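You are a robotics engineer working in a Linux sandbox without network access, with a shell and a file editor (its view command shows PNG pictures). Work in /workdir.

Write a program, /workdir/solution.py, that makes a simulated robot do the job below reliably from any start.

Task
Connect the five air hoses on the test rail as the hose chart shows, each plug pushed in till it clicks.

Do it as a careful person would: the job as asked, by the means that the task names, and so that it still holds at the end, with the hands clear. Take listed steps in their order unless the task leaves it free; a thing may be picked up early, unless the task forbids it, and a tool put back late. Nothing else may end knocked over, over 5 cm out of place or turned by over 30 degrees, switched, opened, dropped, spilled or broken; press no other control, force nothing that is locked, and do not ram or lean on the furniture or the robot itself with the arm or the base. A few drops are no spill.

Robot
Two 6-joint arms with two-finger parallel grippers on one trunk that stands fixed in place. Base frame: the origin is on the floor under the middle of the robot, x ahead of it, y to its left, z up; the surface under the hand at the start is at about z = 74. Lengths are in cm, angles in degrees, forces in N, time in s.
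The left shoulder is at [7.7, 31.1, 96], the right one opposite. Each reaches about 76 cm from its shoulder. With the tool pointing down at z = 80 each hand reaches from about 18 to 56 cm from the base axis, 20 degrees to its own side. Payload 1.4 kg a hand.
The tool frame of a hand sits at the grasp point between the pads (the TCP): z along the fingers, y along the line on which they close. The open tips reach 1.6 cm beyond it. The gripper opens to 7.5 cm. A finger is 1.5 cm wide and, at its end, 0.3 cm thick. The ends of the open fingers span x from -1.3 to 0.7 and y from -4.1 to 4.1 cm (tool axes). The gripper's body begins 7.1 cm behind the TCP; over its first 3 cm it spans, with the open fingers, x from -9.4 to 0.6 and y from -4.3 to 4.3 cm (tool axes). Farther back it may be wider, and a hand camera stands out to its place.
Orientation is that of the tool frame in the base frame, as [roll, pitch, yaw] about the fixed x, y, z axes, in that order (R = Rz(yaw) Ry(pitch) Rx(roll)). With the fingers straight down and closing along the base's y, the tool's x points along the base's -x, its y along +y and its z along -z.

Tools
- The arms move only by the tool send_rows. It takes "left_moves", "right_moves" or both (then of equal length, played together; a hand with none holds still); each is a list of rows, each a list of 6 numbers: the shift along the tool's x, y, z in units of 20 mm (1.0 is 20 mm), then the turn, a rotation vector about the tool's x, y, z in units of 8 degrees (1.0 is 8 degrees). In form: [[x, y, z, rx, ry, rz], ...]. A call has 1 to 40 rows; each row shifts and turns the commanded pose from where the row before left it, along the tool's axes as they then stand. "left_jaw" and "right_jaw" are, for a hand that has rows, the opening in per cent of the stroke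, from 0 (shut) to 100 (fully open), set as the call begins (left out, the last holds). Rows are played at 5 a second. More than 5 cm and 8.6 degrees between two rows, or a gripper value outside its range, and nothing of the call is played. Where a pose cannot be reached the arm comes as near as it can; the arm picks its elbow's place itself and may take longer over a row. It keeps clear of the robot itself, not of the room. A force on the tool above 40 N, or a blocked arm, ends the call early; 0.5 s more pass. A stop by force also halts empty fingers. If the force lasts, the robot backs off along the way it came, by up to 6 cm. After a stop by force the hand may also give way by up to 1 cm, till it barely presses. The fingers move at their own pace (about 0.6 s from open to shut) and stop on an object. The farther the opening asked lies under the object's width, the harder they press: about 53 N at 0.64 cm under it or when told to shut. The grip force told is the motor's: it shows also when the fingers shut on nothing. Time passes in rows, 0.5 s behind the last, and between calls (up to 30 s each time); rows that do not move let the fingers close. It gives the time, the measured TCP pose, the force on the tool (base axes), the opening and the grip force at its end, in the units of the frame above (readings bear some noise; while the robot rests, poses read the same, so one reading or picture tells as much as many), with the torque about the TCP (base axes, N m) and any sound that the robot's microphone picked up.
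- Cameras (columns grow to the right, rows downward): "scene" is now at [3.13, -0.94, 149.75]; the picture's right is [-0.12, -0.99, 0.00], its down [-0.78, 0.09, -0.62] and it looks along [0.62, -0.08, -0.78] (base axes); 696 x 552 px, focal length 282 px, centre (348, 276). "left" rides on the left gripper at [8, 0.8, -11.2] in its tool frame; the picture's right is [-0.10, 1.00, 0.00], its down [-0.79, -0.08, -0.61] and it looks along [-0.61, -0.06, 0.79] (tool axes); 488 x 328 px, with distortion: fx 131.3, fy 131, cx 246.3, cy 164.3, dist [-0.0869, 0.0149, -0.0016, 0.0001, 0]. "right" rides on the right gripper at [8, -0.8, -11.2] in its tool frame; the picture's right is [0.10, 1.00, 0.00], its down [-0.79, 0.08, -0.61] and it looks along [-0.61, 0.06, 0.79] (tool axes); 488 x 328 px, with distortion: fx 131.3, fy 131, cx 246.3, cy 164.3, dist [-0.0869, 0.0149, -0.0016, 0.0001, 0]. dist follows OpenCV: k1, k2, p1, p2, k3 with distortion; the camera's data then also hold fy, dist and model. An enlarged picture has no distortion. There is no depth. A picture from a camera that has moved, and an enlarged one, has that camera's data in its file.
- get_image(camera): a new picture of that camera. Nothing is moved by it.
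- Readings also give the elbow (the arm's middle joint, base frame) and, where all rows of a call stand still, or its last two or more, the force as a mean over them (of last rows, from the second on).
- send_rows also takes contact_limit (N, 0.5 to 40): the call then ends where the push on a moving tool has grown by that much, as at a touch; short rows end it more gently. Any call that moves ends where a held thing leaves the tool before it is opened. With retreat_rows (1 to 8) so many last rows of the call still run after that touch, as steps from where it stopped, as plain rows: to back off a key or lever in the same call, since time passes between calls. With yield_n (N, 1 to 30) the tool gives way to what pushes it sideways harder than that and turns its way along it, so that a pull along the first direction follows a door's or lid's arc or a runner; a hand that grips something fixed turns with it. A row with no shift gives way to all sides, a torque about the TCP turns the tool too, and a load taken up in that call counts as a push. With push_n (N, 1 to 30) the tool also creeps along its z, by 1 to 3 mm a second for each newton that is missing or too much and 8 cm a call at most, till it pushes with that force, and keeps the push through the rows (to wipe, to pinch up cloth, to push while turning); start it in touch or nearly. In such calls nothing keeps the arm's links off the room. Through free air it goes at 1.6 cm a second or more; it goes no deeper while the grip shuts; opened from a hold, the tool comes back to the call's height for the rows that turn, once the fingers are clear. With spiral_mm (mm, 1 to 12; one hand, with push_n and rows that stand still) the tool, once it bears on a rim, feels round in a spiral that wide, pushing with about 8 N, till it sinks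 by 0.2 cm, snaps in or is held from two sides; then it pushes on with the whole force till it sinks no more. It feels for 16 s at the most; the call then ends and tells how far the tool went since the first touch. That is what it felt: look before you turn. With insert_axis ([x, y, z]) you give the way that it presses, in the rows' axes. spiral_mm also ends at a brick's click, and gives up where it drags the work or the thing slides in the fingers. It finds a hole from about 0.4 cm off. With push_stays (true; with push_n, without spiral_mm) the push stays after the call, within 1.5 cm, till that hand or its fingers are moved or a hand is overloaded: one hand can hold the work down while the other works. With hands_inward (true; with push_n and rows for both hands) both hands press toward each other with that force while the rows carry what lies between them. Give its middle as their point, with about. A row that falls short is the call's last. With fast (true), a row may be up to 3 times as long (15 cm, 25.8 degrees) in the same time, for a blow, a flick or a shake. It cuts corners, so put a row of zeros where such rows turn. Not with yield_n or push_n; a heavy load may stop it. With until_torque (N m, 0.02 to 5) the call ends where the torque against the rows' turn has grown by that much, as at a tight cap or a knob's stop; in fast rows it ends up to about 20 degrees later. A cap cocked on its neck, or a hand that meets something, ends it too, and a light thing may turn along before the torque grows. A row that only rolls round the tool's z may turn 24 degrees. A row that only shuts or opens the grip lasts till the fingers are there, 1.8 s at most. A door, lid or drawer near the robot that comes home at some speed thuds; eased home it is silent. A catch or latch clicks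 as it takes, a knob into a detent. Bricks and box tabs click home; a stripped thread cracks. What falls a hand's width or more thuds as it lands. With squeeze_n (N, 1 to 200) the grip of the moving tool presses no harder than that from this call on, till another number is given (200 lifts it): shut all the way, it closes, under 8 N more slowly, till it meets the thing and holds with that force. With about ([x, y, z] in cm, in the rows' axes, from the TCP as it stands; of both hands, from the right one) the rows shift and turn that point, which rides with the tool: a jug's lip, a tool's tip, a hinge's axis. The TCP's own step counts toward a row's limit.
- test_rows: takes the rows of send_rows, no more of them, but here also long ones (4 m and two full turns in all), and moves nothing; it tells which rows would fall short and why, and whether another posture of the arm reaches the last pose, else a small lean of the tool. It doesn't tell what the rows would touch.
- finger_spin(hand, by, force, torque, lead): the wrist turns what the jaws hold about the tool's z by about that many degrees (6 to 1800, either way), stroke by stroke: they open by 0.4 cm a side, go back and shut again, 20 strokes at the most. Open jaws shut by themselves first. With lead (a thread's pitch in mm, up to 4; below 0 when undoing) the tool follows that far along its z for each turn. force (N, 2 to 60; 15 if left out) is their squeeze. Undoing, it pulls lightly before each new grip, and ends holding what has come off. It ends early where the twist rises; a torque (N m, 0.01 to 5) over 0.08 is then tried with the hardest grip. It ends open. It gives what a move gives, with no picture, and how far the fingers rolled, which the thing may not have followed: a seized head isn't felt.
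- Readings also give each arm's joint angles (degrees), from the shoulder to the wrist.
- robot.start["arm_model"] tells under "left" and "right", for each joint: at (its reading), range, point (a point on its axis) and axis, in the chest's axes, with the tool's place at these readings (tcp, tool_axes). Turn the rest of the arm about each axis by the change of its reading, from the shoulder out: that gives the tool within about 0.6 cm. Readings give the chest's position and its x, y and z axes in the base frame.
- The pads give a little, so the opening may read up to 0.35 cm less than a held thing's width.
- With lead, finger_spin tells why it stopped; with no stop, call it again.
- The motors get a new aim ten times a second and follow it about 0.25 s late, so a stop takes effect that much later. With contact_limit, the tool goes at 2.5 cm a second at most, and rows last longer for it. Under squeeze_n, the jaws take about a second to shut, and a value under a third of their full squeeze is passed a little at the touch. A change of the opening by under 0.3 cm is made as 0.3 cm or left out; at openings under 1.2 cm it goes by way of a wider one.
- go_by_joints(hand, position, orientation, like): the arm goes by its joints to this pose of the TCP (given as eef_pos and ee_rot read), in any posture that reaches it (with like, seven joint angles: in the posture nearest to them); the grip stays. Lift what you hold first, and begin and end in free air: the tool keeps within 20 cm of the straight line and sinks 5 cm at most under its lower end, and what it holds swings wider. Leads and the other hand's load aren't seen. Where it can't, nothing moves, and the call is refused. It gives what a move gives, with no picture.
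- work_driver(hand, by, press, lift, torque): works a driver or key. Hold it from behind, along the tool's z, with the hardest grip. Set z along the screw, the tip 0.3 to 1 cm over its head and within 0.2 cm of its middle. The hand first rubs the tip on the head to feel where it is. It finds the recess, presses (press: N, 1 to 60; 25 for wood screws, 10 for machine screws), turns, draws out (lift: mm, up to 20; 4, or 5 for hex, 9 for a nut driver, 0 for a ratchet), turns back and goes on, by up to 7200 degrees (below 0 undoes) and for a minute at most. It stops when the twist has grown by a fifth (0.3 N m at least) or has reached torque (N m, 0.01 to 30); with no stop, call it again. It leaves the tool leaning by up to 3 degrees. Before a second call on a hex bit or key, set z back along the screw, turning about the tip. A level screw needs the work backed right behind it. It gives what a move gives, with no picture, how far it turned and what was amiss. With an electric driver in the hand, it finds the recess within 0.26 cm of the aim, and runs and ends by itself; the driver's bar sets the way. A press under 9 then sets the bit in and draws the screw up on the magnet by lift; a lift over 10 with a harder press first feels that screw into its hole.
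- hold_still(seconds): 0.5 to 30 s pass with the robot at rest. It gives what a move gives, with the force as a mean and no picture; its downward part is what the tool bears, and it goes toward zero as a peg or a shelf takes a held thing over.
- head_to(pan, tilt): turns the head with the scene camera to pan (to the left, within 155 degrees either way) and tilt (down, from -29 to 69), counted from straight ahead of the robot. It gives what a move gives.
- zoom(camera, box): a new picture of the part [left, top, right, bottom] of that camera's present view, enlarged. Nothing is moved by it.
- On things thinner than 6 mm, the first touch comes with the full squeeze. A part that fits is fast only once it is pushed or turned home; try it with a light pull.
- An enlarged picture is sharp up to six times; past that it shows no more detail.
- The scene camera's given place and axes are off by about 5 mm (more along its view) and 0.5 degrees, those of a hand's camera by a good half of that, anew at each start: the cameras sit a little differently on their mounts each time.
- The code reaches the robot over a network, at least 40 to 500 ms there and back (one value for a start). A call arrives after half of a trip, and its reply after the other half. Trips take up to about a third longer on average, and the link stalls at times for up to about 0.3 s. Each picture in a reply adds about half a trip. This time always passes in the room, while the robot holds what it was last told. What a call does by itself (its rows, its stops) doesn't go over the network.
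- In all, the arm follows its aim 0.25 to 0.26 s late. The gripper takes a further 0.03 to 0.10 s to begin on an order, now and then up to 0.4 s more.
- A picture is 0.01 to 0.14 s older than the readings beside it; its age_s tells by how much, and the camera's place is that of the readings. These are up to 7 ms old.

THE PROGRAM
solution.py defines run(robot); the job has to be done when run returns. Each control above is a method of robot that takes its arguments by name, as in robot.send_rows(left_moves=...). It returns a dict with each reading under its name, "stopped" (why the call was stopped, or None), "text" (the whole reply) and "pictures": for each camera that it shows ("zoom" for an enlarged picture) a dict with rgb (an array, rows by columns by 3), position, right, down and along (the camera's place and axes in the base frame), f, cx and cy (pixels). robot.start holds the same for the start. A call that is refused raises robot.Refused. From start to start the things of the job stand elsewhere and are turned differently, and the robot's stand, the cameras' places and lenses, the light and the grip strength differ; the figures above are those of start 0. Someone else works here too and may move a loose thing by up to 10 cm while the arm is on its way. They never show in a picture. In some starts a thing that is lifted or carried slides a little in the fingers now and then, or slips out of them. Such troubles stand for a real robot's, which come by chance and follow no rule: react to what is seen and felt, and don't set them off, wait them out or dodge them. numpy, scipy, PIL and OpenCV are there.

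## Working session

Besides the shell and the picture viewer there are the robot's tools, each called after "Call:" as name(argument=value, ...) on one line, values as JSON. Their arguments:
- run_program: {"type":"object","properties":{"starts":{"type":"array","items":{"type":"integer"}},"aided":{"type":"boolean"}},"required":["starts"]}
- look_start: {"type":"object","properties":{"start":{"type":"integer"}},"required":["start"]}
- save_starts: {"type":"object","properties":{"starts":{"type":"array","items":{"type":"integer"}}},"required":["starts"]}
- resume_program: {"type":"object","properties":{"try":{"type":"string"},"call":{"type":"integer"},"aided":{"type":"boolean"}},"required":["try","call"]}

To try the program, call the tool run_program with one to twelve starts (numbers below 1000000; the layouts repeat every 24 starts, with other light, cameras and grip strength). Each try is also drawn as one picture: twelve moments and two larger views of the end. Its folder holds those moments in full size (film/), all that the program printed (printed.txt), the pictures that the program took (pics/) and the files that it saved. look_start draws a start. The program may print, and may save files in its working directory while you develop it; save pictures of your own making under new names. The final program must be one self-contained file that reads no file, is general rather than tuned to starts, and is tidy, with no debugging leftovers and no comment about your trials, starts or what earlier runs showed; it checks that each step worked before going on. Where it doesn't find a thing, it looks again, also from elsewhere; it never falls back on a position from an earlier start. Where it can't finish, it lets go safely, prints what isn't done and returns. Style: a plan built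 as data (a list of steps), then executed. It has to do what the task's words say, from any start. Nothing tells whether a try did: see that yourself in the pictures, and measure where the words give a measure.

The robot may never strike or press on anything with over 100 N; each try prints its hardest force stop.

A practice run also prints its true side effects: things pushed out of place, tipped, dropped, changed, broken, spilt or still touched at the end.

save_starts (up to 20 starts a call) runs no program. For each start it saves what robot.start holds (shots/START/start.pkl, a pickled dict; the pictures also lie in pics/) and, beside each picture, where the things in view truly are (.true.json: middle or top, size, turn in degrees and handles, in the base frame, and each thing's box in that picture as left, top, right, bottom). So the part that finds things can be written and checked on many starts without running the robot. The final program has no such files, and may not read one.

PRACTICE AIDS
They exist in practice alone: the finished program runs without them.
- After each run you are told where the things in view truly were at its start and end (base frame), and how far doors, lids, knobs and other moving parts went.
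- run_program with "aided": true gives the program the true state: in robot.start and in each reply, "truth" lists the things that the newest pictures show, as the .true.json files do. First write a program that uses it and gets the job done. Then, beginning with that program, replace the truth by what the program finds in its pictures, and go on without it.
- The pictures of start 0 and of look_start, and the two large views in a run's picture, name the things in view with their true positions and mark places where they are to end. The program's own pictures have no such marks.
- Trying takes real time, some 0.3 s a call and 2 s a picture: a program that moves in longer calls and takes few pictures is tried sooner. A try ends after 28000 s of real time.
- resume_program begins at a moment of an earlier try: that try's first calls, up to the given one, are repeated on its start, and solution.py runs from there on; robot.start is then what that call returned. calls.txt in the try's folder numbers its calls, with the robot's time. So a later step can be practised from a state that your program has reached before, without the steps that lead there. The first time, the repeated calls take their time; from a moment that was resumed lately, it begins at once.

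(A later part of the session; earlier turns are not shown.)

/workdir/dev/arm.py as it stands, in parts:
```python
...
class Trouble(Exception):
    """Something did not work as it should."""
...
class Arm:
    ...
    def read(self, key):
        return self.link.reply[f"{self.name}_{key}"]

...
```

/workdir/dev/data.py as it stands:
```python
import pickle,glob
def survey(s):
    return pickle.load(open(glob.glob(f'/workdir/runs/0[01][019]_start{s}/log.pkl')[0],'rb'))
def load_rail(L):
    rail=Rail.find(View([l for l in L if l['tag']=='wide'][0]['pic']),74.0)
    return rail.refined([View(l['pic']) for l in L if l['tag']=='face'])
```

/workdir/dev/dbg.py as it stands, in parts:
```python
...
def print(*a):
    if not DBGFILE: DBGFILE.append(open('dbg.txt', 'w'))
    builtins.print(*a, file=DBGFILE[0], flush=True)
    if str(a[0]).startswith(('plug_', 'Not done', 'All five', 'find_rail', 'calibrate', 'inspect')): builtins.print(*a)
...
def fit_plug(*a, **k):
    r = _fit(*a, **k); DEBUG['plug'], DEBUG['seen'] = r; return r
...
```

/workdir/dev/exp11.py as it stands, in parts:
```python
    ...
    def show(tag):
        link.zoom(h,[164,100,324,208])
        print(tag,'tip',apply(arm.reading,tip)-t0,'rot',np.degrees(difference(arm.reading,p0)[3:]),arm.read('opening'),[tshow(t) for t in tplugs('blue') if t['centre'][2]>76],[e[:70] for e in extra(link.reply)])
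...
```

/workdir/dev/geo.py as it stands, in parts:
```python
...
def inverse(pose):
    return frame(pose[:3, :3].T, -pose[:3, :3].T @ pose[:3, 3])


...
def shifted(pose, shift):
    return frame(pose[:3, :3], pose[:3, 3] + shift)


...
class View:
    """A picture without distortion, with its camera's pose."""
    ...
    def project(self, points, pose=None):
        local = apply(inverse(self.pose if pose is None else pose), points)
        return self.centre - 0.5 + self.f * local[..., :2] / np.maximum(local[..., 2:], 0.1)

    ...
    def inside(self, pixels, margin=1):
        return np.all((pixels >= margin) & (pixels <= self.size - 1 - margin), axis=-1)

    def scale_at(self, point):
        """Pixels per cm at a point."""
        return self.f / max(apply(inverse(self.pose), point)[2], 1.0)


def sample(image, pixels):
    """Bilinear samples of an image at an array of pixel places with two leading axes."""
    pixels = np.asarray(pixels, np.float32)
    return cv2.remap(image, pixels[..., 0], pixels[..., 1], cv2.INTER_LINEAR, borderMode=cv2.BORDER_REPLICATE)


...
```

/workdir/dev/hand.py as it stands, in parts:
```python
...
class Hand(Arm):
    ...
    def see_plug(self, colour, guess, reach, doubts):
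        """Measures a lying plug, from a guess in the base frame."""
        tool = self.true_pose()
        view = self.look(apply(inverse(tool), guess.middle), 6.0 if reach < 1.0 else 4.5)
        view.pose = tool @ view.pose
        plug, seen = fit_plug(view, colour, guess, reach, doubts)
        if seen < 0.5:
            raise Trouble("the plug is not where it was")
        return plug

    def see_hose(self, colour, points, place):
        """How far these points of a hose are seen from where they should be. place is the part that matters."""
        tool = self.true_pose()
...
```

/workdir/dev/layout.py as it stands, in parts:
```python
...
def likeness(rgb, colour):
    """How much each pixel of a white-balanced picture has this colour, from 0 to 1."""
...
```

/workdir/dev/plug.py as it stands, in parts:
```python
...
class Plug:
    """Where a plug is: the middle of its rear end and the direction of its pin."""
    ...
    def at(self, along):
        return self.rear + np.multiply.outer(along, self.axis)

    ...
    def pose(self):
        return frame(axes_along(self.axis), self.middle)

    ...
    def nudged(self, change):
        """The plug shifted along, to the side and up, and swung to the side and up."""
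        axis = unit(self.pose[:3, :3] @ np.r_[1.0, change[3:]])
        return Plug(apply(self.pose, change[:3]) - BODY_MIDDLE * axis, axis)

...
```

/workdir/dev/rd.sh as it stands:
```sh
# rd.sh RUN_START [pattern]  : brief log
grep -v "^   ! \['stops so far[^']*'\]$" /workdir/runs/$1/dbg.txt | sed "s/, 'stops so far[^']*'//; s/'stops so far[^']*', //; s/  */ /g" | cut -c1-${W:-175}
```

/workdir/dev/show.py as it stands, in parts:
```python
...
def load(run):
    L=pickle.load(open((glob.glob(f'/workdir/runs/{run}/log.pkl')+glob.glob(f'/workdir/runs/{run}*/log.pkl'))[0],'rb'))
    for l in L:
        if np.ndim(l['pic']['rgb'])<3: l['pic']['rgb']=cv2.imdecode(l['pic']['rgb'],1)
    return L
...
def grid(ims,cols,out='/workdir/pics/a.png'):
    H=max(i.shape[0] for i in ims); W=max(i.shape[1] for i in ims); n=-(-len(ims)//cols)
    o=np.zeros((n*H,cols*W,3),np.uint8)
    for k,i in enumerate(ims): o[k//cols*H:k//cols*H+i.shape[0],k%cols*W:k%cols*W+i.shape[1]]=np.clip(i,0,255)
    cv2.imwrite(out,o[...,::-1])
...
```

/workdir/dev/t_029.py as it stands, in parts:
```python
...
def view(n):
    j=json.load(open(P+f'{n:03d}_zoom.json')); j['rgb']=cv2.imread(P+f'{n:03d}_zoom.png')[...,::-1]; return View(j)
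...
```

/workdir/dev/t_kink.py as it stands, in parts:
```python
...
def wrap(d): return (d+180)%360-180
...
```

```bash
cd /workdir; W=185 bash dev/rd.sh 036_start62 | grep -E "FOUND|TRANSFER|TAKE|plug_|closed|lying|hose score" | head -50
```

```text
c25 [9] FOUND blue ['[42.84 -8.61 75.57] -8 90 s1 free', '[ 41.59 -16.11 75.57] -8 90 s-1 free'] 19 spots t=34
c25 TAKE blue right plug at [ 40. -15.9 76.3] hd -8 tilt 40 open 3.6 cost 0.5 | ['[43.0, -8.3, 74.8] -9 90', '[41.8, -15.8, 74.8] -9 90']
 [10] lying blue q0.89 d[-0.02 0.2 -0.25] [ 41.59 -15.94 75.34] -9 91 | [41.8, -15.8, 74.8] -9 90
 [11] lying blue q0.91 d[-0.21 0.05 0.1 ] [ 41.39 -15.86 75.42] -10 90 | [41.8, -15.8, 74.8] -9 90
 closed 1.55 miss [-0.2 -0.06 -0.13] [-2.1, -1.2, 7.5]
c57 [20] FOUND blue ['[ 42.86 -14.45 75.57] 30 90 s1 free'] 23 spots t=110
c57 TAKE blue right plug at [ 41.4 -15.3 76.3] hd 30 tilt 40 open 3.6 cost 0.2 | ['[43.1, -14.2, 74.8] 34 90', '[48.1, -26.3, 78.5] 0 90'] [0. 0. 0.]
 [21] lying blue q0.90 d[ 0.19 0.03 -0.31] [ 42.98 -14.27 75.29] 34 93 | [43.1, -14.2, 74.8] 34 90
 [22] lying blue q0.89 d[-0.26 -0.1 0.17] [ 42.81 -14.51 75.44] 34 92 | [43.1, -14.2, 74.8] 34 90
 closed 1.46 miss [-0. -0.06 -0.13] [-3.7, -0.6, 6.3]
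c87 [31] FOUND white [] 20 spots t=179
c87 TRANSFER right hose at [ 64.6 -43.9 76.3] hd 19 tilt 40 open 3.6 cost 2.3 -> at [37. -4.5 76.3] hd 7 tilt 40 open 3.6 cost 1.1 trail [ 1. 11.96] | ['[58.4, -30.9, 74.8] 108 90', '[6
 [32] hose score 0.88 shift [ 0.2 -0.2 0. ]
 closed 0.44 miss [0.16 0.07 0.12] [-5.1, 1.1, 4.0]
c104 [34] FOUND white ['[34.12 7.97 75.57] 90 90 s1 free', '[40.55 9.66 75.57] 112 90 s-1 free'] 19 spots t=226
c104 TRANSFER right hose at [34.4 3.7 76.4] hd 89 tilt 30 open 3.6 cost 1.7 -> at [ 44.5 -37.5 76.4] hd -67 tilt 30 open 3.6 cost 2.0 trail [ 4.03 11.3 ] | ['[40.8, 9.8, 74.9] 103 83']
 [35] hose score 0.69 shift [ 0. -0.2 0.4]
 closed 0.36 miss [-0.01 -0.19 0.28] [-2.2, -2.0, 5.5]
c121 [37] FOUND white ['[ 41.98 -46.35 75.57] -45 90 s-1 free', '[ 47.61 -42.22 75.57] -83 90 s1 free'] 20 spots t=274
c121 TAKE white right plug at [ 40.8 -45.2 76.3] hd -45 tilt 40 open 3.6 cost 0.3 | ['[47.8, -41.6, 75.1] -68 67', '[42.3, -45.9, 74.9] -49 85']
 [38] lying white q0.92 d[-0.3 -0.05 -0.06] [ 41.69 -46.21 75.46] -49 87 | [42.3, -45.9, 74.9] -49 85
 [39] lying white q0.76 d[ 0.05 -0.04 -0.03] [ 41.69 -46.27 75.42] -49 86 | [42.3, -45.9, 74.9] -49 85
 closed 1.52 miss [-0.26 -0.02 0.02] [-1.0, 0.0, 3.0]
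c153 [48] FOUND white ['[43.95 -8.66 75.57] 15 90 s1 free'] 22 spots t=352
c153 TAKE white right plug at [42.4 -9.1 76.3] hd 15 tilt 40 open 3.6 cost 0.1 | ['[44.1, -8.4, 75.1] 19 68', '[48.1, -20.5, 78.5] 0 90'] [0.01 2.76 0. ]
 [49] lying white q0.59 d[-0.14 0.17 0.27] [43.76 -8.51 75.76] 17 85 | [44.1, -8.4, 75.1] 19 68
 [50] lying white q0.51 d[ 0.45 -0.13 0.06] [44.26 -8.6 75.79] 10 85 | [44.1, -8.4, 75.1] 19 68
 closed 1.46 miss [-0.23 -0.55 -0.59] [-0.2 -0.52 -0.73] [-0.33 -0.51 -0.38] [-0.21 -0.34 -0.57] [-1.3, 1.5, 5.3]
plug_second white OUT D: the plug sits badly in the fingers
c246 [93] FOUND white ['[44.32 -8.41 75.57] 15 90 s1 free'] 20 spots t=582
c246 TRANSFER right hose at [ 34. -14.4 76.4] hd 70 tilt 15 open 3.6 cost 1.2 -> at [34. -9.4 76.4] hd 70 tilt 15 open 3.6 cost 1.2 trail [15.04 7.97] | ['[44.5, -8.1, 75.1] 17 69', '[4
 [94] hose score 0.55 shift [-0.6 1.6 -0.2]
 closed 0.45 miss [ 0. -0. -0.02] [-3.2, -3.4, 12.3]
c263 [96] FOUND white ['[46.09 -9.51 75.57] 7 90 s1 free'] 22 spots t=612
c263 TRANSFER right hose at [ 35.2 -13.7 76.4] hd 56 tilt 15 open 3.6 cost 1.4 -> at [35.2 -8.7 76.4] hd 56 tilt 15 open 3.6 cost 1.4 trail [15.91 5.4 ] | ['[46.2, -9.2, 75.1] 9 68', '[
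 [97] hose score 0.64 shift [-0.2 1.2 -0.2]
 closed 0.49 miss [ 0.03 -0.01 -0.04] [-3.4, -2.3, 11.9]
c280 [99] FOUND white ['[46.72 -9.39 75.57] 7 90 s1 free'] 20 spots t=642
c280 TRANSFER right hose at [ 36.2 -12.4 76.4] hd 33 tilt 30 open 3.6 cost 1.6 -> at [36.2 -7.4 76.4] hd 33 tilt 30 open 3.6 cost 1.6 trail [15.56 4.07] | ['[46.9, -9.0, 75.1] 7 68', '[
 [100] hose score 0.71 shift [0. 1. 0.2]
 closed 0.43 miss [0.01 0.03 0.3 ] [-3.7, -2.8, 12.2]
plug_second white OUT D: the free plug does not come to lie within reach
c299 [102] FOUND white ['[44.41 -8.55 75.57] 23 90 s1 free'] 21 spots t=675
c299 TRANSFER right hose at [ 35.4 -12.9 76.4] hd 36 tilt 15 open 3.6 cost 1.5 -> at [35.4 -7.9 76.4] hd 36 tilt 15 open 3.6 cost 1.5 trail [13.69 6.49] | ['[44.5, -8.1, 75.1] 18 68', '
 [103] hose score 0.73 shift [-0.4 0.8 0.2]
 closed 0.44 miss [-0.06 -0.06 0.35] [-2.5, -2.5, 8.3]
c316 [105] FOUND white ['[44.45 -9.16 75.57] 15 90 s1 free'] 21 spots t=705
c316 TRANSFER right hose at [ 34.7 -13.8 76.4] hd 48 tilt 15 open 3.6 cost 1.3 -> at [34.7 -8.8 76.4] hd 48 tilt 15 open 3.6 cost 1.3 trail [14.61 6.41] | ['[44.7, -8.9, 75.1] 15 68', '
 [106] hose score 0.73 shift [-0.2 1. 0. ]
 closed 0.49 miss [0.03 0.04 0.16] [-1.9, -2.0, 10.5]
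```

```bash
cd /workdir; W=185 bash dev/rd.sh 036_start68 | grep -E "FOUND|TRANSFER|TAKE|plug_|closed|hose score" | head -60; cat dev/t_tab.py dev/t_plan.py
```

```text
c24 [9] FOUND red ['[ 43.01 -30.16 74.03] 98 90 s-1 free', '[ 35.39 -30.78 74.03] 98 90 s1 free'] 19 spots t=26
c26 [11] FOUND blue ['[42.82 -3.16 74.03] 15 90 s1 free', '[ 44.82 -10.41 74.03] 15 90 s-1 free'] 21 spots t=26
c26 TAKE blue right plug at [ 43.2 -10.8 74.8] hd 15 tilt 40 open 3.6 cost 0.1 | ['[42.5, -3.5, 74.8] 16 90', '[44.6, -10.8, 74.8] 16 90']
 closed 1.54 miss [-0.11 -0.08 -0.08] [-2.5, 1.3, 4.8]
c58 [22] FOUND blue ['[43.67 -8.48 74.03] 38 90 s1 free'] 21 spots t=97
c58 TAKE blue right plug at [42.4 -9.5 74.8] hd 38 tilt 40 open 3.6 cost 0.1 | ['[43.2, -8.9, 74.8] 36 90', '[48.1, -21.3, 78.5] 0 90'] [0. 0. 0.]
 closed 1.43 miss [-0.09 -0.02 -0.15] [-0.4, -0.6, 5.0]
c91 [35] FOUND red ['[ 43.01 -30.16 74.03] 98 90 s-1 free', '[ 35.39 -30.91 74.03] 98 90 s1 free'] 20 spots t=167
c91 TRANSFER right plug at [ 35.6 -32.2 74.8] hd -82 tilt 0 open 4.0 cost 0.9 -> at [41.5 0. 74.8] hd 110 tilt 0 open 4.0 cost 2.6 trail [4.88 3.67] | ['[35.2, -30.9, 74.8] 96 90', '[42
 [36] hose score 0.65 shift [ 0. -0.2 0. ]
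 closed 1.57 miss [-0.08 0.11 0.25] [-1.8, -1.3, 4.1]
c109 [38] FOUND red ['[41.95 -1.66 74.03] -67 90 s1 free', '[31.38 -4.97 74.03] -90 90 s-1 free'] 22 spots t=214
c109 TAKE red left plug at [41.3 -0.1 74.8] hd -67 tilt 40 open 3.6 cost 0.2 | ['[41.7, -2.4, 74.8] -69 90', '[31.1, -5.2, 74.8] -87 90']
 closed 1.54 miss [-0.38 0.35 -0.06] [-0.07 0. -0.05] [0.9, -1.1, 1.9]
c146 [51] FOUND red ['[43.3 9.36 74.03] -38 90 s-1 free'] 22 spots t=295
c146 TAKE red left plug at [42. 10.4 74.8] hd -38 tilt 40 open 3.6 cost 0.1 | ['[48.2, 21.3, 78.5] 0 90', '[43.2, 8.9, 74.8] -36 90'] [-0. -0. -0.]
 closed 1.43 miss [-0.38 0.18 -0.04] [-0.14 0.14 -0.05] [0.5, 0.8, 2.6]
c178 [62] FOUND white ['[ 69.76 -31.28 74.03] 98 90 s-1 free', '[ 62.14 -32.16 74.03] 98 90 s1 free'] 20 spots t=361
c178 TRANSFER right hose at [ 67.1 -45.2 74.7] hd 24 tilt 40 open 3.6 cost 2.5 -> at [ 34. -45. 74.7] hd -72 tilt 40 open 3.6 cost 0.9 trail [-1.67 17.92] | ['[62.0, -32.1, 74.8] 97 90'
 [63] hose score 0.90 shift [ 0. -0.4 0. ]
 closed 0.42 miss [-0.18 0.19 0.25] [-8.7, 2.6, 2.5]
c195 [65] FOUND white ['[ 47.72 -48.51 74.03] 7 90 s-1 free', '[ 47.23 -39.38 74.03] 0 90 s1 free'] 21 spots t=402
c195 TAKE white right plug at [ 46.1 -48.7 74.8] hd 8 tilt 40 open 3.6 cost 0.3 | ['[47.1, -39.8, 74.8] 3 90', '[47.6, -49.1, 74.8] 8 90']
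 closed 1.54 miss [-0.13 0.14 -0.07] [-0.1, 1.5, 2.3]
c227 [76] FOUND white ['[41.6 -0.27 74.03] 45 90 s1 free'] 21 spots t=475
c227 TAKE white right plug at [40.4 -1.4 74.8] hd 45 tilt 40 open 3.6 cost 0.0 | ['[41.2, -0.8, 74.8] 42 90', '[48.1, -15.5, 78.5] 0 90'] [0. 0.78 0. ]
 closed 1.43 miss [-0.17 -0.15 -0.06] [-1.9, -0.3, 3.2]
c260 [89] FOUND green ['[55.48 29.08 74.03] -128 90 s-1 free'] 18 spots t=546
c260 TRANSFER left hose at [57.7 32.4 74.7] hd -82 tilt 40 open 5.2 cost 5.4 -> at [44.5 40.5 74.7] hd 38 tilt 40 open 5.2 cost 0.5 trail [-6.9 -9.82] | ['[54.6, 28.5, 74.9] -129 88']
 [90] hose score 0.59 shift [ 0. -0.4 0. ]
 closed 0.45 miss [ 0.05 -0.12 0.09] [-2.3, 1.9, 4.9]
c277 [92] FOUND green ['[50.8 42.89 74.03] 38 90 s-1 TANGLED', '[51.2 39.41 74.03] -15 90 s1 TANGLED'] 21 spots t=588
c277 TRANSFER left hose at [39.6 42.6 74.9] hd 12 tilt 15 open 3.6 cost 1.5 -> at [35.5 48. 74.9] hd 12 tilt 15 open 3.6 cost 0.7 trail [16.3 -1.28] | ['[49.7, 42.0, 75.4] 37 89']
 [93] hose score 0.58 shift [-0.2 0.2 0.4]
 closed 0.48 miss [-0.04 -0.07 0.34] [-1.7, -0.3, 7.9]
c294 [95] FOUND green ['[47.95 46.28 74.03] -15 90 s1 TANGLED', '[47.05 49.52 74.03] 38 90 s-1 TANGLED'] 19 spots t=625
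c294 TRANSFER left hose at [40. 43.2 74.9] hd 28 tilt 15 open 3.6 cost 1.5 -> at [37. 30. 74.9] hd 4 tilt 15 open 3.6 cost 1.0 trail [12.08 6.47] | ['[46.3, 48.9, 74.8] 42 90']
 [96] hose score 0.66 shift [0. 0.4 0. ]
 closed 0.5 miss [-0.08 0.01 -0. ] [-2.5, -0.7, 10.8]
c311 [98] FOUND green ['[45.97 31.36 74.03] 7 90 s-1 TANGLED', '[45.42 28.61 74.03] -38 90 s1 TANGLED'] 18 spots t=662
c311 TRANSFER left hose at [34.3 35.3 74.8] hd 16 tilt 0 open 3.6 cost 1.6 -> at [37. 45. 74.8] hd -20 tilt 0 open 3.6 cost 1.1 trail [16.03 -7. ] | ['[45.3, 31.0, 74.9] 11 83']
 [99] hose score 0.49 shift [-0.2 -0.2 0.4]
 closed 0.48 miss [-0.11 -0.09 0.5 ] [-1.1, 0.1, 8.0]
plug_first green IN C: the plug does not come to lie within reach
c330 [101] FOUND green ['[46.64 35.08 74.03] -53 90 s1 free', '[42.23 32.15 74.03] -45 90 s-1 free'] 21 spots t=702
c330 TAKE green left plug at [41.1 33.3 74.8] hd -45 tilt 40 open 3.6 cost 0.8 | ['[41.9, 31.8, 74.8] -42 90']
 closed 1.54 miss [-0.13 0.06 0.08] [-2.0, -1.1, 6.0]
c365 [114] FOUND green ['[44.86 -0.08 74.03] 30 90 s1 free'] 18 spots t=783
c365 TRANSFER left hose at [34.4 -9. 74.7] hd -73 tilt 40 open 3.6 cost 1.5 -> at [34.4 -4. 74.7] hd -73 tilt 40 open 3.6 cost 1.5 trail [14. 11.32] | ['[44.3, -0.6, 74.9] 34 83', '[48.
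 [115] hose score 0.48 shift [-0.4 -4.4 0.6]
 closed 0.0 miss [-0.41 0.43 0.51] [-1.1, 0.5, 2.0]
plug_second green IN C: the fingers did not close on it
c379 [117] FOUND green [] 16 spots t=810
plug_second green IN C: there is no way to take the hose
c383 [119] FOUND green [] 17 spots t=814
plug_second green IN C: there is no way to take the hose
c387 [121] FOUND yellow ['[58.24 31.07 74.03] -30 90 s-1 free', '[61.6 35.27 74.03] -45 90 s1 free'] 20 spots t=819
c387 TAKE yellow left plug at [60.4 36.4 74.8] hd -45 tilt 40 open 3.6 cost 1.7 | ['[60.9, 35.1, 74.8] -44 90', '[57.7, 30.7, 74.8] -33 90']
 closed 1.54 miss [ 0.2 0.07 -0.02] [-0.5, 0.0, 2.2]
c419 [132] FOUND yellow ['[43.3 5.36 74.03] -38 90 s-1 free'] 20 spots t=890
exec(open('/workdir/dev/show.py').read())
# t_tab.py RUN:idx,... : table maps (idx = second 'table' view)
ims=[]
for arg in sys.argv[2:]:
    run,idx=arg.split(':'); L=load(run)
    for i in map(int,idx.split(',')):
        l=L[i]; lay=Layout([View(L[k]['pic']) for k in (i-1,i)],Rail(l['rail']),l['filled'])
        im=np.clip(lay.rgb*120,0,255).astype(np.uint8).copy(); c=l['colour']
        for p in lay.plugs(c): cv2.arrowedLine(im,*[tuple(np.round(lay.cell(q)).astype(int)) for q in (p.at(4.5),p.at(7))],(255,0,255),1)
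        y0,y1=[float(a) for a in sys.argv[1].split(',')]
        im=np.ascontiguousarray(im[int((y0+64)*8):int((y1+64)*8),:int(44*8)].transpose(1,0,2)[::-1,::-1]); cv2.putText(im,f"{run[-2:]}:{i}",(4,14),0,0.5,(255,255,0),1); ims.append(im)
grid(ims,max(1,1300//ims[0].shape[1]))
exec(open('show.py').read())
RP=pickle.load(open('/workdir/pics/rails.pkl','rb'))
FIRST={'blue':('AIR','P',-1),'red':('UP','A',1),'white':('OUT','D',-1),'green':('IN','C',-1),'yellow':('DOWN','B',1)}
for s in [int(a) for a in sys.argv[1:]] or range(24):
    L=survey(s); rail=Rail(RP[s]); t0=time.time(); H=fake_hands(s)
    for h in H: h.bias[6]=-1.0
    lay=Layout([View(l['pic']) for l in L if l['tag']=='table'],rail,[]); txt=''
    def able_for(port):
        home=grip_pose(Plug(rail.point(PORTS[port],1.0),rail.pose[:3,0]))
        return [h for h in H if h.reaches(home) is not None and h.strain(home[:3,3],rail.heading)<2.4]
    for c in (['blue','red','white','green','yellow'] if len(able_for('IN'))==2 else ['blue','white','green','red','yellow']):
        port,second,side=FIRST[c]
        P=Planner(lay,H,c,0); able=able_for(port)
        want=[p for p in P.plugs if P.side_of(p)==side]
        g=P.grips(list(filter(P.lies_free,want)),able,0.3)
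        txt+=f" | {c[0]}{len(able)}{len(want)}{'' if all(map(P.lies_free,want)) else 'T'} "
        if g: txt+='D'+g[0].hand.name[0]
        else:
            r=P.transfer(want,able)
            if r is None: txt+='NONE'
            else:
                g,pl=r; txt+=('h' if not g.plug else 'P' if g.plug in want else 'p')+g.hand.name[0]
                txt+=f" t{np.degrees(np.arccos(-g.pose[2,2])):.0f}"
                p=(want or P.plugs)[0]; m=p.carried(pl.pose@inverse(g.pose)); txt+=f" ({m.middle[0]:.0f},{m.middle[1]:.0f},{m.heading:.0f}) {pl.cost:.0f}"
        lay.shares[c]*=0
        a,b=PORTS[port],PORTS[second]; t=np.linspace(0,np.pi,60)
        pts=lay.cell(lay.seen_at(rail.point((a+b)/2+(a-b)/2*np.cos(t),3+8.5*np.sin(t)**0.7,-0.7),lay.z))
        cv2.polylines(lay.shares[c],[np.round(pts).astype(np.int32)],False,1.0,5)
    print(s,txt,'%.0fs'%(time.time()-t0),flush=True)
```

```bash
cd /workdir; cat dev/show.py; cd dev; python t_tab.py -62,20 036_start62:31,34,37,48; cp ../pics/a.png ../pics/a62.png; python t_tab.py -20,60 036_start68:89,92,101,114
```

```text
exec(open('/workdir/dev/geo.py').read()+open('/workdir/dev/rail.py').read()+open('/workdir/dev/plug.py').read()+open('/workdir/dev/layout.py').read()+open('/workdir/dev/arm.py').read()+open('/workdir/dev/hand.py').read()+open('/workdir/dev/plan.py').read()+open('/workdir/dev/data.py').read())
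import time,sys
np.set_printoptions(precision=2,suppress=True,linewidth=160)
def load(run):
    L=pickle.load(open((glob.glob(f'/workdir/runs/{run}/log.pkl')+glob.glob(f'/workdir/runs/{run}*/log.pkl'))[0],'rb'))
    for l in L:
        if np.ndim(l['pic']['rgb'])<3: l['pic']['rgb']=cv2.imdecode(l['pic']['rgb'],1)
    return L
def tool_of(l):
    r,h=l['r'],l['cam']; return frame(Rotation.from_euler('xyz',r[h+'_ee_rot'],degrees=True).as_matrix(),r[h+'_eef_pos'])
def draw(view,plug,k=2,half=60,dots=True):
    c=view.project(plug.at(1.35)); x0,y0=(c-half).astype(int)
    M=np.array([[k,0,-k*x0+(k-1)/2],[0,k,-k*y0+(k-1)/2]],float)
    im=cv2.warpAffine(np.clip(255*(view.rgb/255)**0.7,0,255).astype(np.uint8),M,(int(2*half*k),int(2*half*k)),flags=cv2.INTER_CUBIC)
    if dots:
        for p in plug.outline(view)[1]: cv2.circle(im,tuple(np.round(M@[*p,1]).astype(int)),1,(255,0,255),-1)
        cv2.circle(im,tuple(np.round(M@[*view.project(plug.tip),1]).astype(int)),3,(0,255,0),1)
    return im
def grid(ims,cols,out='/workdir/pics/a.png'):
    H=max(i.shape[0] for i in ims); W=max(i.shape[1] for i in ims); n=-(-len(ims)//cols)
    o=np.zeros((n*H,cols*W,3),np.uint8)
    for k,i in enumerate(ims): o[k//cols*H:k//cols*H+i.shape[0],k%cols*W:k%cols*W+i.shape[1]]=np.clip(i,0,255)
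    cv2.imwrite(out,o[...,::-1])
COLS=['red','yellow','green','blue','white']
def drawmap(lay,k=0.5):
    im=np.clip(lay.rgb*110,0,255).astype(np.uint8).copy()
    im[(lay.gaps[-1]==0)|(lay.to_edge==0)]//=2
    for c in COLS:
        for p in lay.plugs(c): cv2.arrowedLine(im,*[tuple(np.round(lay.cell(q)).astype(int)) for q in (p.rear,p.at(7))],(255,0,255),2)
        for q,h in lay.hose(c): cv2.line(im,*[tuple(np.round(lay.cell(q+s*level(h+90))).astype(int)) for s in (-1,1)],(0,0,0),1)
    im=im.transpose(1,0,2)[::-1,::-1]
    return cv2.resize(im,None,fx=k,fy=k,interpolation=cv2.INTER_AREA)

def fake_hands(s):
    st=pickle.load(open(f'/workdir/shots/{s}/start.pkl','rb'))
    class R:
        start=st
        def get_image(camera): return st
    link=Link(R); return [Hand(link,n) for n in ('left','right')]
```

View /workdir/pics/a62.png

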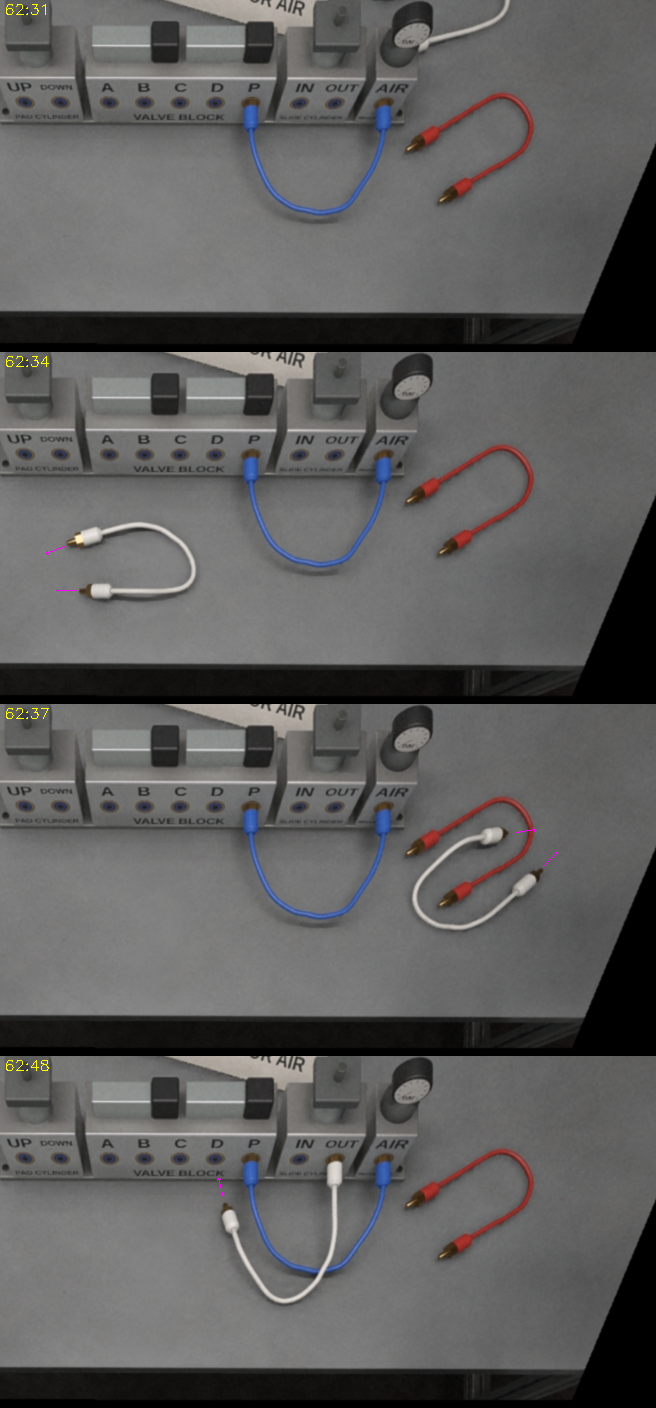

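View /workdir/pics/a.png

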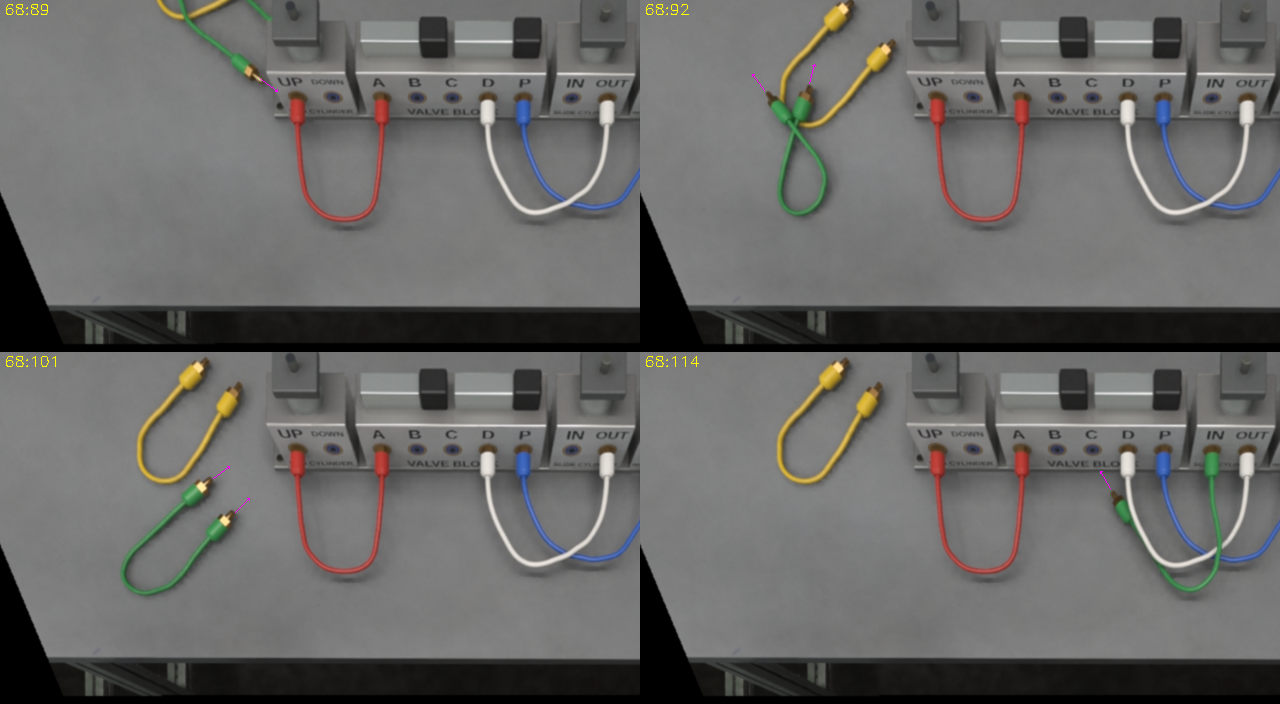

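```bash
cd /workdir; cat dev/exp21.py; echo ------; cat dev/exp22.py; echo -----; cat dev/t_raw.py; cat dev/rail.py | sed -n 1,60p; ls runs | tail -22
```

```text
def run(robot):
    link=Link(robot); hand=Hand(link,'right')
    for k in range(3):
        for m in (1.2,2,3,6):
            hand.look([-1,0,1.5],m); LOG[-1].update(reading=hand.reading)
        print([tshow(t) for t in tplugs('blue')], hand.read('ee_rot'))
        if k==0: hand.play([shifted(hand.aim,[-5,0,0])])
        if k==1: hand.play([frame(turn([0,-np.radians(6),0])@hand.aim[:3,:3],hand.aim[:3,3]+[4,0,0])])
    savelog()
------


def run(robot):
    job=Job(robot); job.clear_view(); h=job.hands[1]
    def test(y,z,hd,t):
        P=shifted(pinch_pose(np.array([40.0,y,74.0]),hd,t),z*UP)
        rows=[]; a=h.aim
        top=h.joints_for(shifted(P,8*UP),NEUTRAL)[0]
        way=[h.chain(j)[0] for j in h.route(h.joints,top)]+[P]
        scan=[shifted(P,[-i,0,0]) for i in range(4,24)]
        for b in way+scan:
            d=difference(b,a); rows.append(np.r_[a[:3,:3].T@d[:3]/2,np.degrees(a[:3,:3].T@d[3:])/8].tolist()); a=b
        txt=robot.test_rows(right_moves=rows)['text']
        m=re.search(r'\(row (\d+): ([^;]*);',txt)
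        if not m: return 'free'
        k=int(m[1])-1; B=(way+scan)[k]; c,r=h.balls(h.joints_for(B,NEUTRAL)[0])
        return f"{m[2][-12:]} tcp {B[0,3]:.0f} cam {c[7].round(0)} body {c[3].round(0)} wrist {c[8].round(0)}"
    for y,z,(hd,t) in product((0,-15,-45),(0,8,16),((0,0),(0,40),(60,20))):
        print(y,z,hd,t,test(y,z,hd,t))
-----
exec(open('/workdir/dev/show.py').read())
ims=[]
for arg in sys.argv[1:]:
    run,idx=arg.split(':'); L=load(run)
    for i in map(int,idx.split(',')):
        l=L[i]; v=View(l['pic']); k=260/v.rgb.shape[0]
        im=np.ascontiguousarray(cv2.resize(np.clip(255*(v.rgb/255)**0.7,0,255).astype(np.uint8),None,fx=k,fy=k,interpolation=cv2.INTER_AREA))
        cv2.putText(im,f"{run[-2:]}:{i} {l['tag']}",(4,14),0,0.5,(255,255,0),1); ims.append(im)
grid(ims,3)

PORTS = {"UP": 0.0, "DOWN": 4.2, "A": 10.0, "B": 14.2, "C": 18.4, "D": 22.6, "P": 26.8,
         "IN": 32.6, "OUT": 36.8, "AIR": 42.6}
PORT_U = np.array(list(PORTS.values()))
PORT_HEIGHT = 4.45
FACE_RES = 20
FACE_U = (-5.0, 47.6)
FACE_V = (-6.0, 6.0)


def blueness(rgb):
    return (rgb[..., 2] - 0.5 * (rgb[..., 0] + rgb[..., 1])) / (rgb.sum(-1) + 30.0)


def ring_pattern(radius):
    """Blueness of a port's rings at these distances from its middle."""
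    return np.interp(radius, [0.38, 0.5, 0.73, 0.83, 1.0, 1.12], [0.0, 1.0, 1.0, -0.8, -0.8, 0.0]).astype(np.float32)


class Rail:
    """The test rail. Its frame has its origin in the first port, x into the ports, y to the left, z up."""

    def __init__(self, pose):
        self.pose = pose
        self.patches = []
        self.warp, self.warp_doubt = np.zeros(2), np.array([0.01, 0.02])

    @property
    def table_z(self):
        return self.pose[2, 3] - PORT_HEIGHT

    @property
    def heading(self):
        return heading_of(self.pose[:3, 0])

    def point(self, u, out=0.0, v=0.0):
        """The place u along the row of ports, out in front of the face and v above the ports."""
        u, out, v = np.broadcast_arrays(u, out, v)
        return apply(self.pose, np.stack([-out, -u, v], -1))

    def coordinates(self, points):
        """u, out and v of places."""
        local = apply(inverse(self.pose), points)
        return np.stack([-local[..., 1], -local[..., 0], local[..., 2]], -1)

    @staticmethod
    def posed(x):
        return Rail(frame(turn([0, 0, x[3]]), x[:3]))

    @classmethod
    def find(cls, view, table_z):
        """Looks for the row of ten rings in a wide view."""
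        middle = view.at_height(view.size / 2.0, table_z + PORT_HEIGHT)
        scale = view.scale_at(middle)
        squash = abs(unit(middle - view.pose[:3, 3])[0])
        half = np.ceil(1.5 * scale * np.array([1, squash])).astype(int)
        cols, rows = np.meshgrid(np.arange(-half[0], half[0] + 1), np.arange(-half[1], half[1] + 1))
        pattern = ring_pattern(np.hypot(cols, rows / squash) / scale)
        image = cv2.GaussianBlur(blueness(view.rgb), (0, 0), 0.7)
        match = cv2.matchTemplate(image, pattern, cv2.TM_CCOEFF_NORMED)
034_start33
034_start39
034_start46
034_start49
035_start48
035_start52
035_start53
035_start54
035_start55
035_start56
035_start59
035_start60
036_start48
036_start61
036_start62
036_start64
036_start65
036_start66
036_start67
036_start68
036_start69
036_start71
```

```bash
cd /workdir/dev; cat > t_hose.py <<'EOF'
exec(open('/workdir/dev/show.py').read())
ims=[]
for arg in sys.argv[1:]:
    run,idx=arg.split(':'); L=load(run)
    for i in map(int,idx.split(',')):
        l=L[i]; v=View(l['pic']); v.pose=l['tool']@shifted(inverse(l['reading'])@v.pose,l['mount'])
        im=np.clip(255*(v.rgb/255)**0.7,0,255).astype(np.uint8).copy()
        for p in v.project(l['points']): cv2.circle(im,tuple(np.round(p).astype(int)),2,(255,0,255),-1)
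        cv2.circle(im,tuple(np.round(v.project(l['place'])).astype(int)),5,(0,255,255),1)
        cv2.putText(im,f"{run[-2:]}:{i}",(4,14),0,0.5,(255,255,0),1); ims.append(im)
grid(ims,2)
EOF
python t_hose.py 036_start68:115,90 036_start62:94,100
```

```text
(no output)
```

View /workdir/pics/a.png

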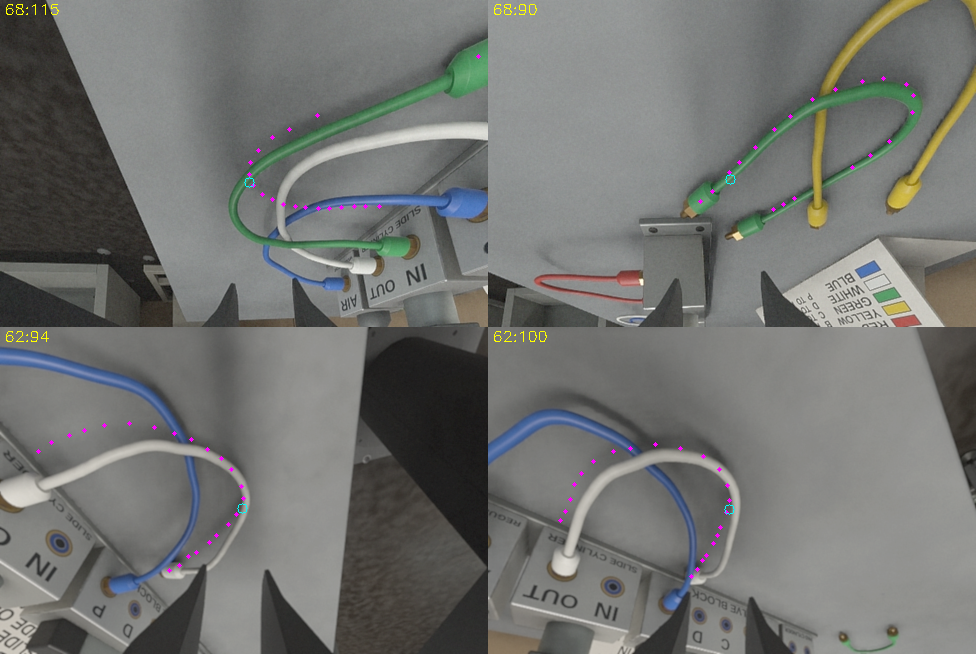

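```bash
cd /workdir/dev; cat t_lying.py; cat > t_nose.py <<'EOF'
exec(open('/workdir/dev/show.py').read())
import os
for run in sorted(os.listdir('/workdir/runs')):
    if run[:3] not in sys.argv[1:] or not os.path.exists(f'/workdir/runs/{run}/log.pkl'): continue
    L=load(run)
    for i,l in enumerate(L):
        if not l['tag'].startswith('lying') or l['reach']<1 or not l['truth']: continue
        c=l['tag'].split()[1]; v=View(l['pic']); v.pose=l['tool']@shifted(inverse(l['reading'])@v.pose,l['mount'])
        g=Plug(*l['guess']); T=[t for t in l['truth'] if t['name']==c+' plug']
        if not T: continue
        t=min(T,key=lambda t:np.linalg.norm(t['centre']-g.at(2.15)))
        if l['seen']>0.8 and t['tilt']>84: continue
        out=[]
        for n in ([0,0,0,0,0],[0,0,0.4,0,-0.36]):
            p,q=fit_plug(v,c,g.nudged(np.array(n,float)),l['reach'],l['doubts'])
            out.append(f"q{q:.2f} hd{wrap(p.heading-t['yaw']-90):4.0f} t{90+np.degrees(np.arcsin(p.axis[2])):3.0f}")
        print(run[1:3],run[-2:],i,c[0],t['tilt'],*out)
EOF
python t_nose.py 033 034 035 036
```

```text
exec(open('/workdir/dev/show.py').read())
def pitch(p): return np.degrees(np.arcsin(p.axis[2]))
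only=[a for a in sys.argv[1:] if a in COLS]; ims=[]; ALL={}
for run in [a for a in sys.argv[1:] if a[0].isdigit()]:
  L=load(run)
  for i,l in enumerate(L):
    if not l['tag'].startswith('lying'): continue
    col=l['tag'].split()[1]
    if only and col not in only: continue
    v=View(l['pic']); v.pose=l['tool']@shifted(inverse(l['reading'])@v.pose,l.get('mount',0))
    first=l['reach']>1
    p,q=fit_plug(v,col,Plug(*l['guess']) if first else p,l['reach'],[1.5,1.5,1.0,10,7] if first else [.7,.7,.5,4,4])
    ts=[t for t in l['truth'] or [] if t['name']==col+' plug']
    t=min(ts,key=lambda t:np.linalg.norm(t['centre']-p.at(2.15)))
    a=level(t['yaw']+90)*np.sin(np.radians(t['tilt']))-UP*np.cos(np.radians(t['tilt'])); a*=np.sign(a@p.axis)
    e=np.r_[wrap(p.heading-heading_of(a)),pitch(p)-np.degrees(np.arcsin(a[2])),q,np.linalg.norm(p.middle-Plug(*l['fit']).middle)]
    ALL.setdefault((col,first),[]).append(e)
    if only or abs(e[1])>4 or q<0.6: print(run,i,col,e,f'{pitch(p):.0f}')
    if only: ims.append(draw(v,p,1.0,110)); cv2.putText(ims[-1],f"{run[-2:]}:{i}",(4,14),0,0.5,(255,255,0),1)
for k in sorted(ALL): E=np.array(ALL[k]); print(k,len(E),np.median(E,0),E.std(0))
if ims: grid(ims[:24],6)
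34 27 136 g 71 q0.56 hd  -4 t 79 q0.89 hd  -6 t 71
34 46 122 g 72 q0.83 hd  -3 t 72 q0.83 hd  -3 t 72
34 46 126 g 72 q0.87 hd  -2 t 72 q0.89 hd  -2 t 72
35 54 53 r 77 q0.88 hd   6 t 78 q0.88 hd   6 t 78
35 60 102 r 83 q0.89 hd  -1 t 86 q0.78 hd  -3 t 82
36 62 49 w 68 q0.59 hd  -2 t 85 q0.81 hd  -7 t 69
36 62 195 w 46 q0.42 hd  14 t 81 q0.59 hd  12 t 64
36 62 198 w 46 q0.38 hd  11 t 91 q0.58 hd  11 t 63
```

```bash
cd /workdir/dev; python - <<'EOF'
import re
s=open('hand.py').read()
s=s.replace('''        plug, seen = fit_plug(view, colour, guess, reach, doubts)
        if seen < 0.5:
            raise Trouble("the plug is not where it was")
''','''        plug, seen = fit_plug(view, colour, guess, reach, doubts)
        if seen < 0.8:
            nose_down = fit_plug(view, colour, guess.nudged([0.0, 0.0, 0.4, 0.0, -0.36]), reach, doubts)
            plug, seen = nose_down if nose_down[1] > seen + 0.08 else (plug, seen)
        if seen < 0.5:
            raise Trouble("the plug is not where it was")
''')
open('hand.py','w').write(s)
EOF
cat > t_hose2.py <<'EOF'
exec(open('/workdir/dev/show.py').read())
import os
def fit(view,colour,points,place,eye,R=5.0,ph=0.012,pxy=0.012):
    scale = view.scale_at(place)
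    ground = cv2.medianBlur(view.rgb.astype(np.uint8), int(6.0 * scale) | 1)
    rgb = (cv2.GaussianBlur(view.rgb, (0, 0), 1.0) + 4.0) / (ground + np.float32(4.0))
    share = np.clip((rgb.min(-1) - 1.06) / 0.2, 0, 1) if colour == "white" else likeness(rgb, colour)
    steps = np.arange(-3.2, 3.3, 0.2)
    changes = np.array(list(product(steps, steps, np.arange(-1.2, 4.1, 0.4))))
    shifts = changes @ np.array([[1,0,0],[0,1,0],(eye-place)/(eye-place)[2]])
    pixels = view.project(points + shifts[:, None])
    w=np.exp(-(np.linalg.norm(points - place, axis=1)/R)**2)
    scores = np.average(sample(cv2.GaussianBlur(share, (0, 0), 0.12 * scale), pixels) * view.inside(pixels),1,w)
    best = np.argmax(scores - changes ** 2 @ [pxy,pxy,ph])
    return shifts[best],scores[best]
ims=[]
for run in sorted(os.listdir('/workdir/runs')):
    if run[:3] not in sys.argv[1:] or not os.path.exists(f'/workdir/runs/{run}/log.pkl'): continue
    L=load(run); eye=View(L[1]['pic']).pose[:3,3]
    for i,l in enumerate(L):
        if not l['tag'].startswith('hose') or l['shift'] is None: continue
        c=l['tag'].split()[1]; v=View(l['pic']); v.pose=l['tool']@shifted(inverse(l['reading'])@v.pose,l['mount'])
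        s,q=fit(v,c,l['points'],l['place'],eye)
        if np.linalg.norm((s-l['shift'])[:2])>0.5 or q<0.5:
            print(run[1:3],run[-2:],i,c[0],l['shift'],s,f'{q:.2f}')
            im=np.clip(255*(v.rgb/255)**0.7,0,255).astype(np.uint8).copy()
            for p in v.project(l['points']+s): cv2.circle(im,tuple(np.round(p).astype(int)),2,(255,0,255),-1)
            cv2.circle(im,tuple(np.round(v.project(l['place']+s)).astype(int)),5,(0,255,255),1)
            cv2.putText(im,f"{run[-2:]}:{i}",(4,14),0,0.5,(255,255,0),1); ims.append(cv2.resize(im,None,fx=.66,fy=.66,interpolation=cv2.INTER_AREA))
grid(ims[:16],4)
EOF
python t_hose2.py 034 035 036
```

```text
34 33 142 g [0.6 0.4 0. ] [-0.42  0.03  0.4 ] 0.79
34 33 178 y [0.4 0.  0. ] [-0.15 -0.01  0.4 ] 0.85
34 39 136 w [-1.8 -0.8  0.4] [-1.15 -0.88 -0.4 ] 0.95
34 39 342 b [ 0.6 -0.2  0. ] [ 0.    0.36 -0.8 ] 0.85
34 46 99 g [0.2 0.4 0. ] [-0.43 -0.03  0.4 ] 0.72
34 49 40 r [ 0.2 -0.2  0.4] [-0.47 -0.08  0.8 ] 0.64
34 49 70 w [3.8 0.  0.8] [2.85 0.4  0.4 ] 0.45
34 49 73 w [-0.6  0.2  0.8] [0. 0. 0.] 0.92
35 48 61 w [-0.2 -0.6  0. ] [ 0.3  -0.46 -0.4 ] 0.95
35 48 117 y [-0.2  0.2 -0.4] [ 0.28  0.05 -0.8 ] 0.86
35 48 140 y [ 1.8 -1.8 -0.8] [ 0.  -0.6  0. ] 0.45
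35 48 143 y [-0.8 -2.  -0.4] [-0.83 -1.14 -0.4 ] 0.48
35 52 65 w [-0.4 -0.4  0.4] [ 0.31 -0.24 -0.4 ] 0.94
35 56 36 r [-0.2 -0.2  0. ] [-0.23 -0.74 -0.4 ] 0.70
35 56 86 g [0.  0.4 0. ] [ 0.92  0.23 -0.8 ] 0.74
35 60 32 w [-0.4 -0.2  0. ] [ 0.15 -0.24 -0.4 ] 0.92
36 62 35 w [ 0.  -0.2  0.4] [-1.05 -0.96 -0.8 ] 0.52
36 62 94 w [-0.6  1.6 -0.2] [-0.2  0.8  0. ] 0.71
36 62 162 y [0.2 0.4 0. ] [ 0.75  0.24 -0.4 ] 0.84
36 62 192 w [ 2.   0.6 -0.2] [0.8 0.2 0. ] 0.96
36 62 201 w [2.8 4.4 0.6] [-0.44  1.53  1.2 ] 0.61
36 64 129 y [ 0.   0.2 -0.2] [ 0.52  0.21 -0.8 ] 0.86
36 66 118 y [ 0.   0.6 -0.2] [ 0.49  0.44 -0.8 ] 0.87
36 67 35 w [ 0.2 -0.2  0. ] [ 0.76 -0.27 -0.4 ] 0.93
36 67 71 g [ 0.  -0.2  0. ] [-0.36  0.37 -0.4 ] 0.68
36 68 99 g [-0.2 -0.2  0.4] [-0.68  0.04  1.6 ] 0.64
36 68 115 g [-0.4 -4.4  0.6] [-0.54 -1.1   0.8 ] 0.35
```

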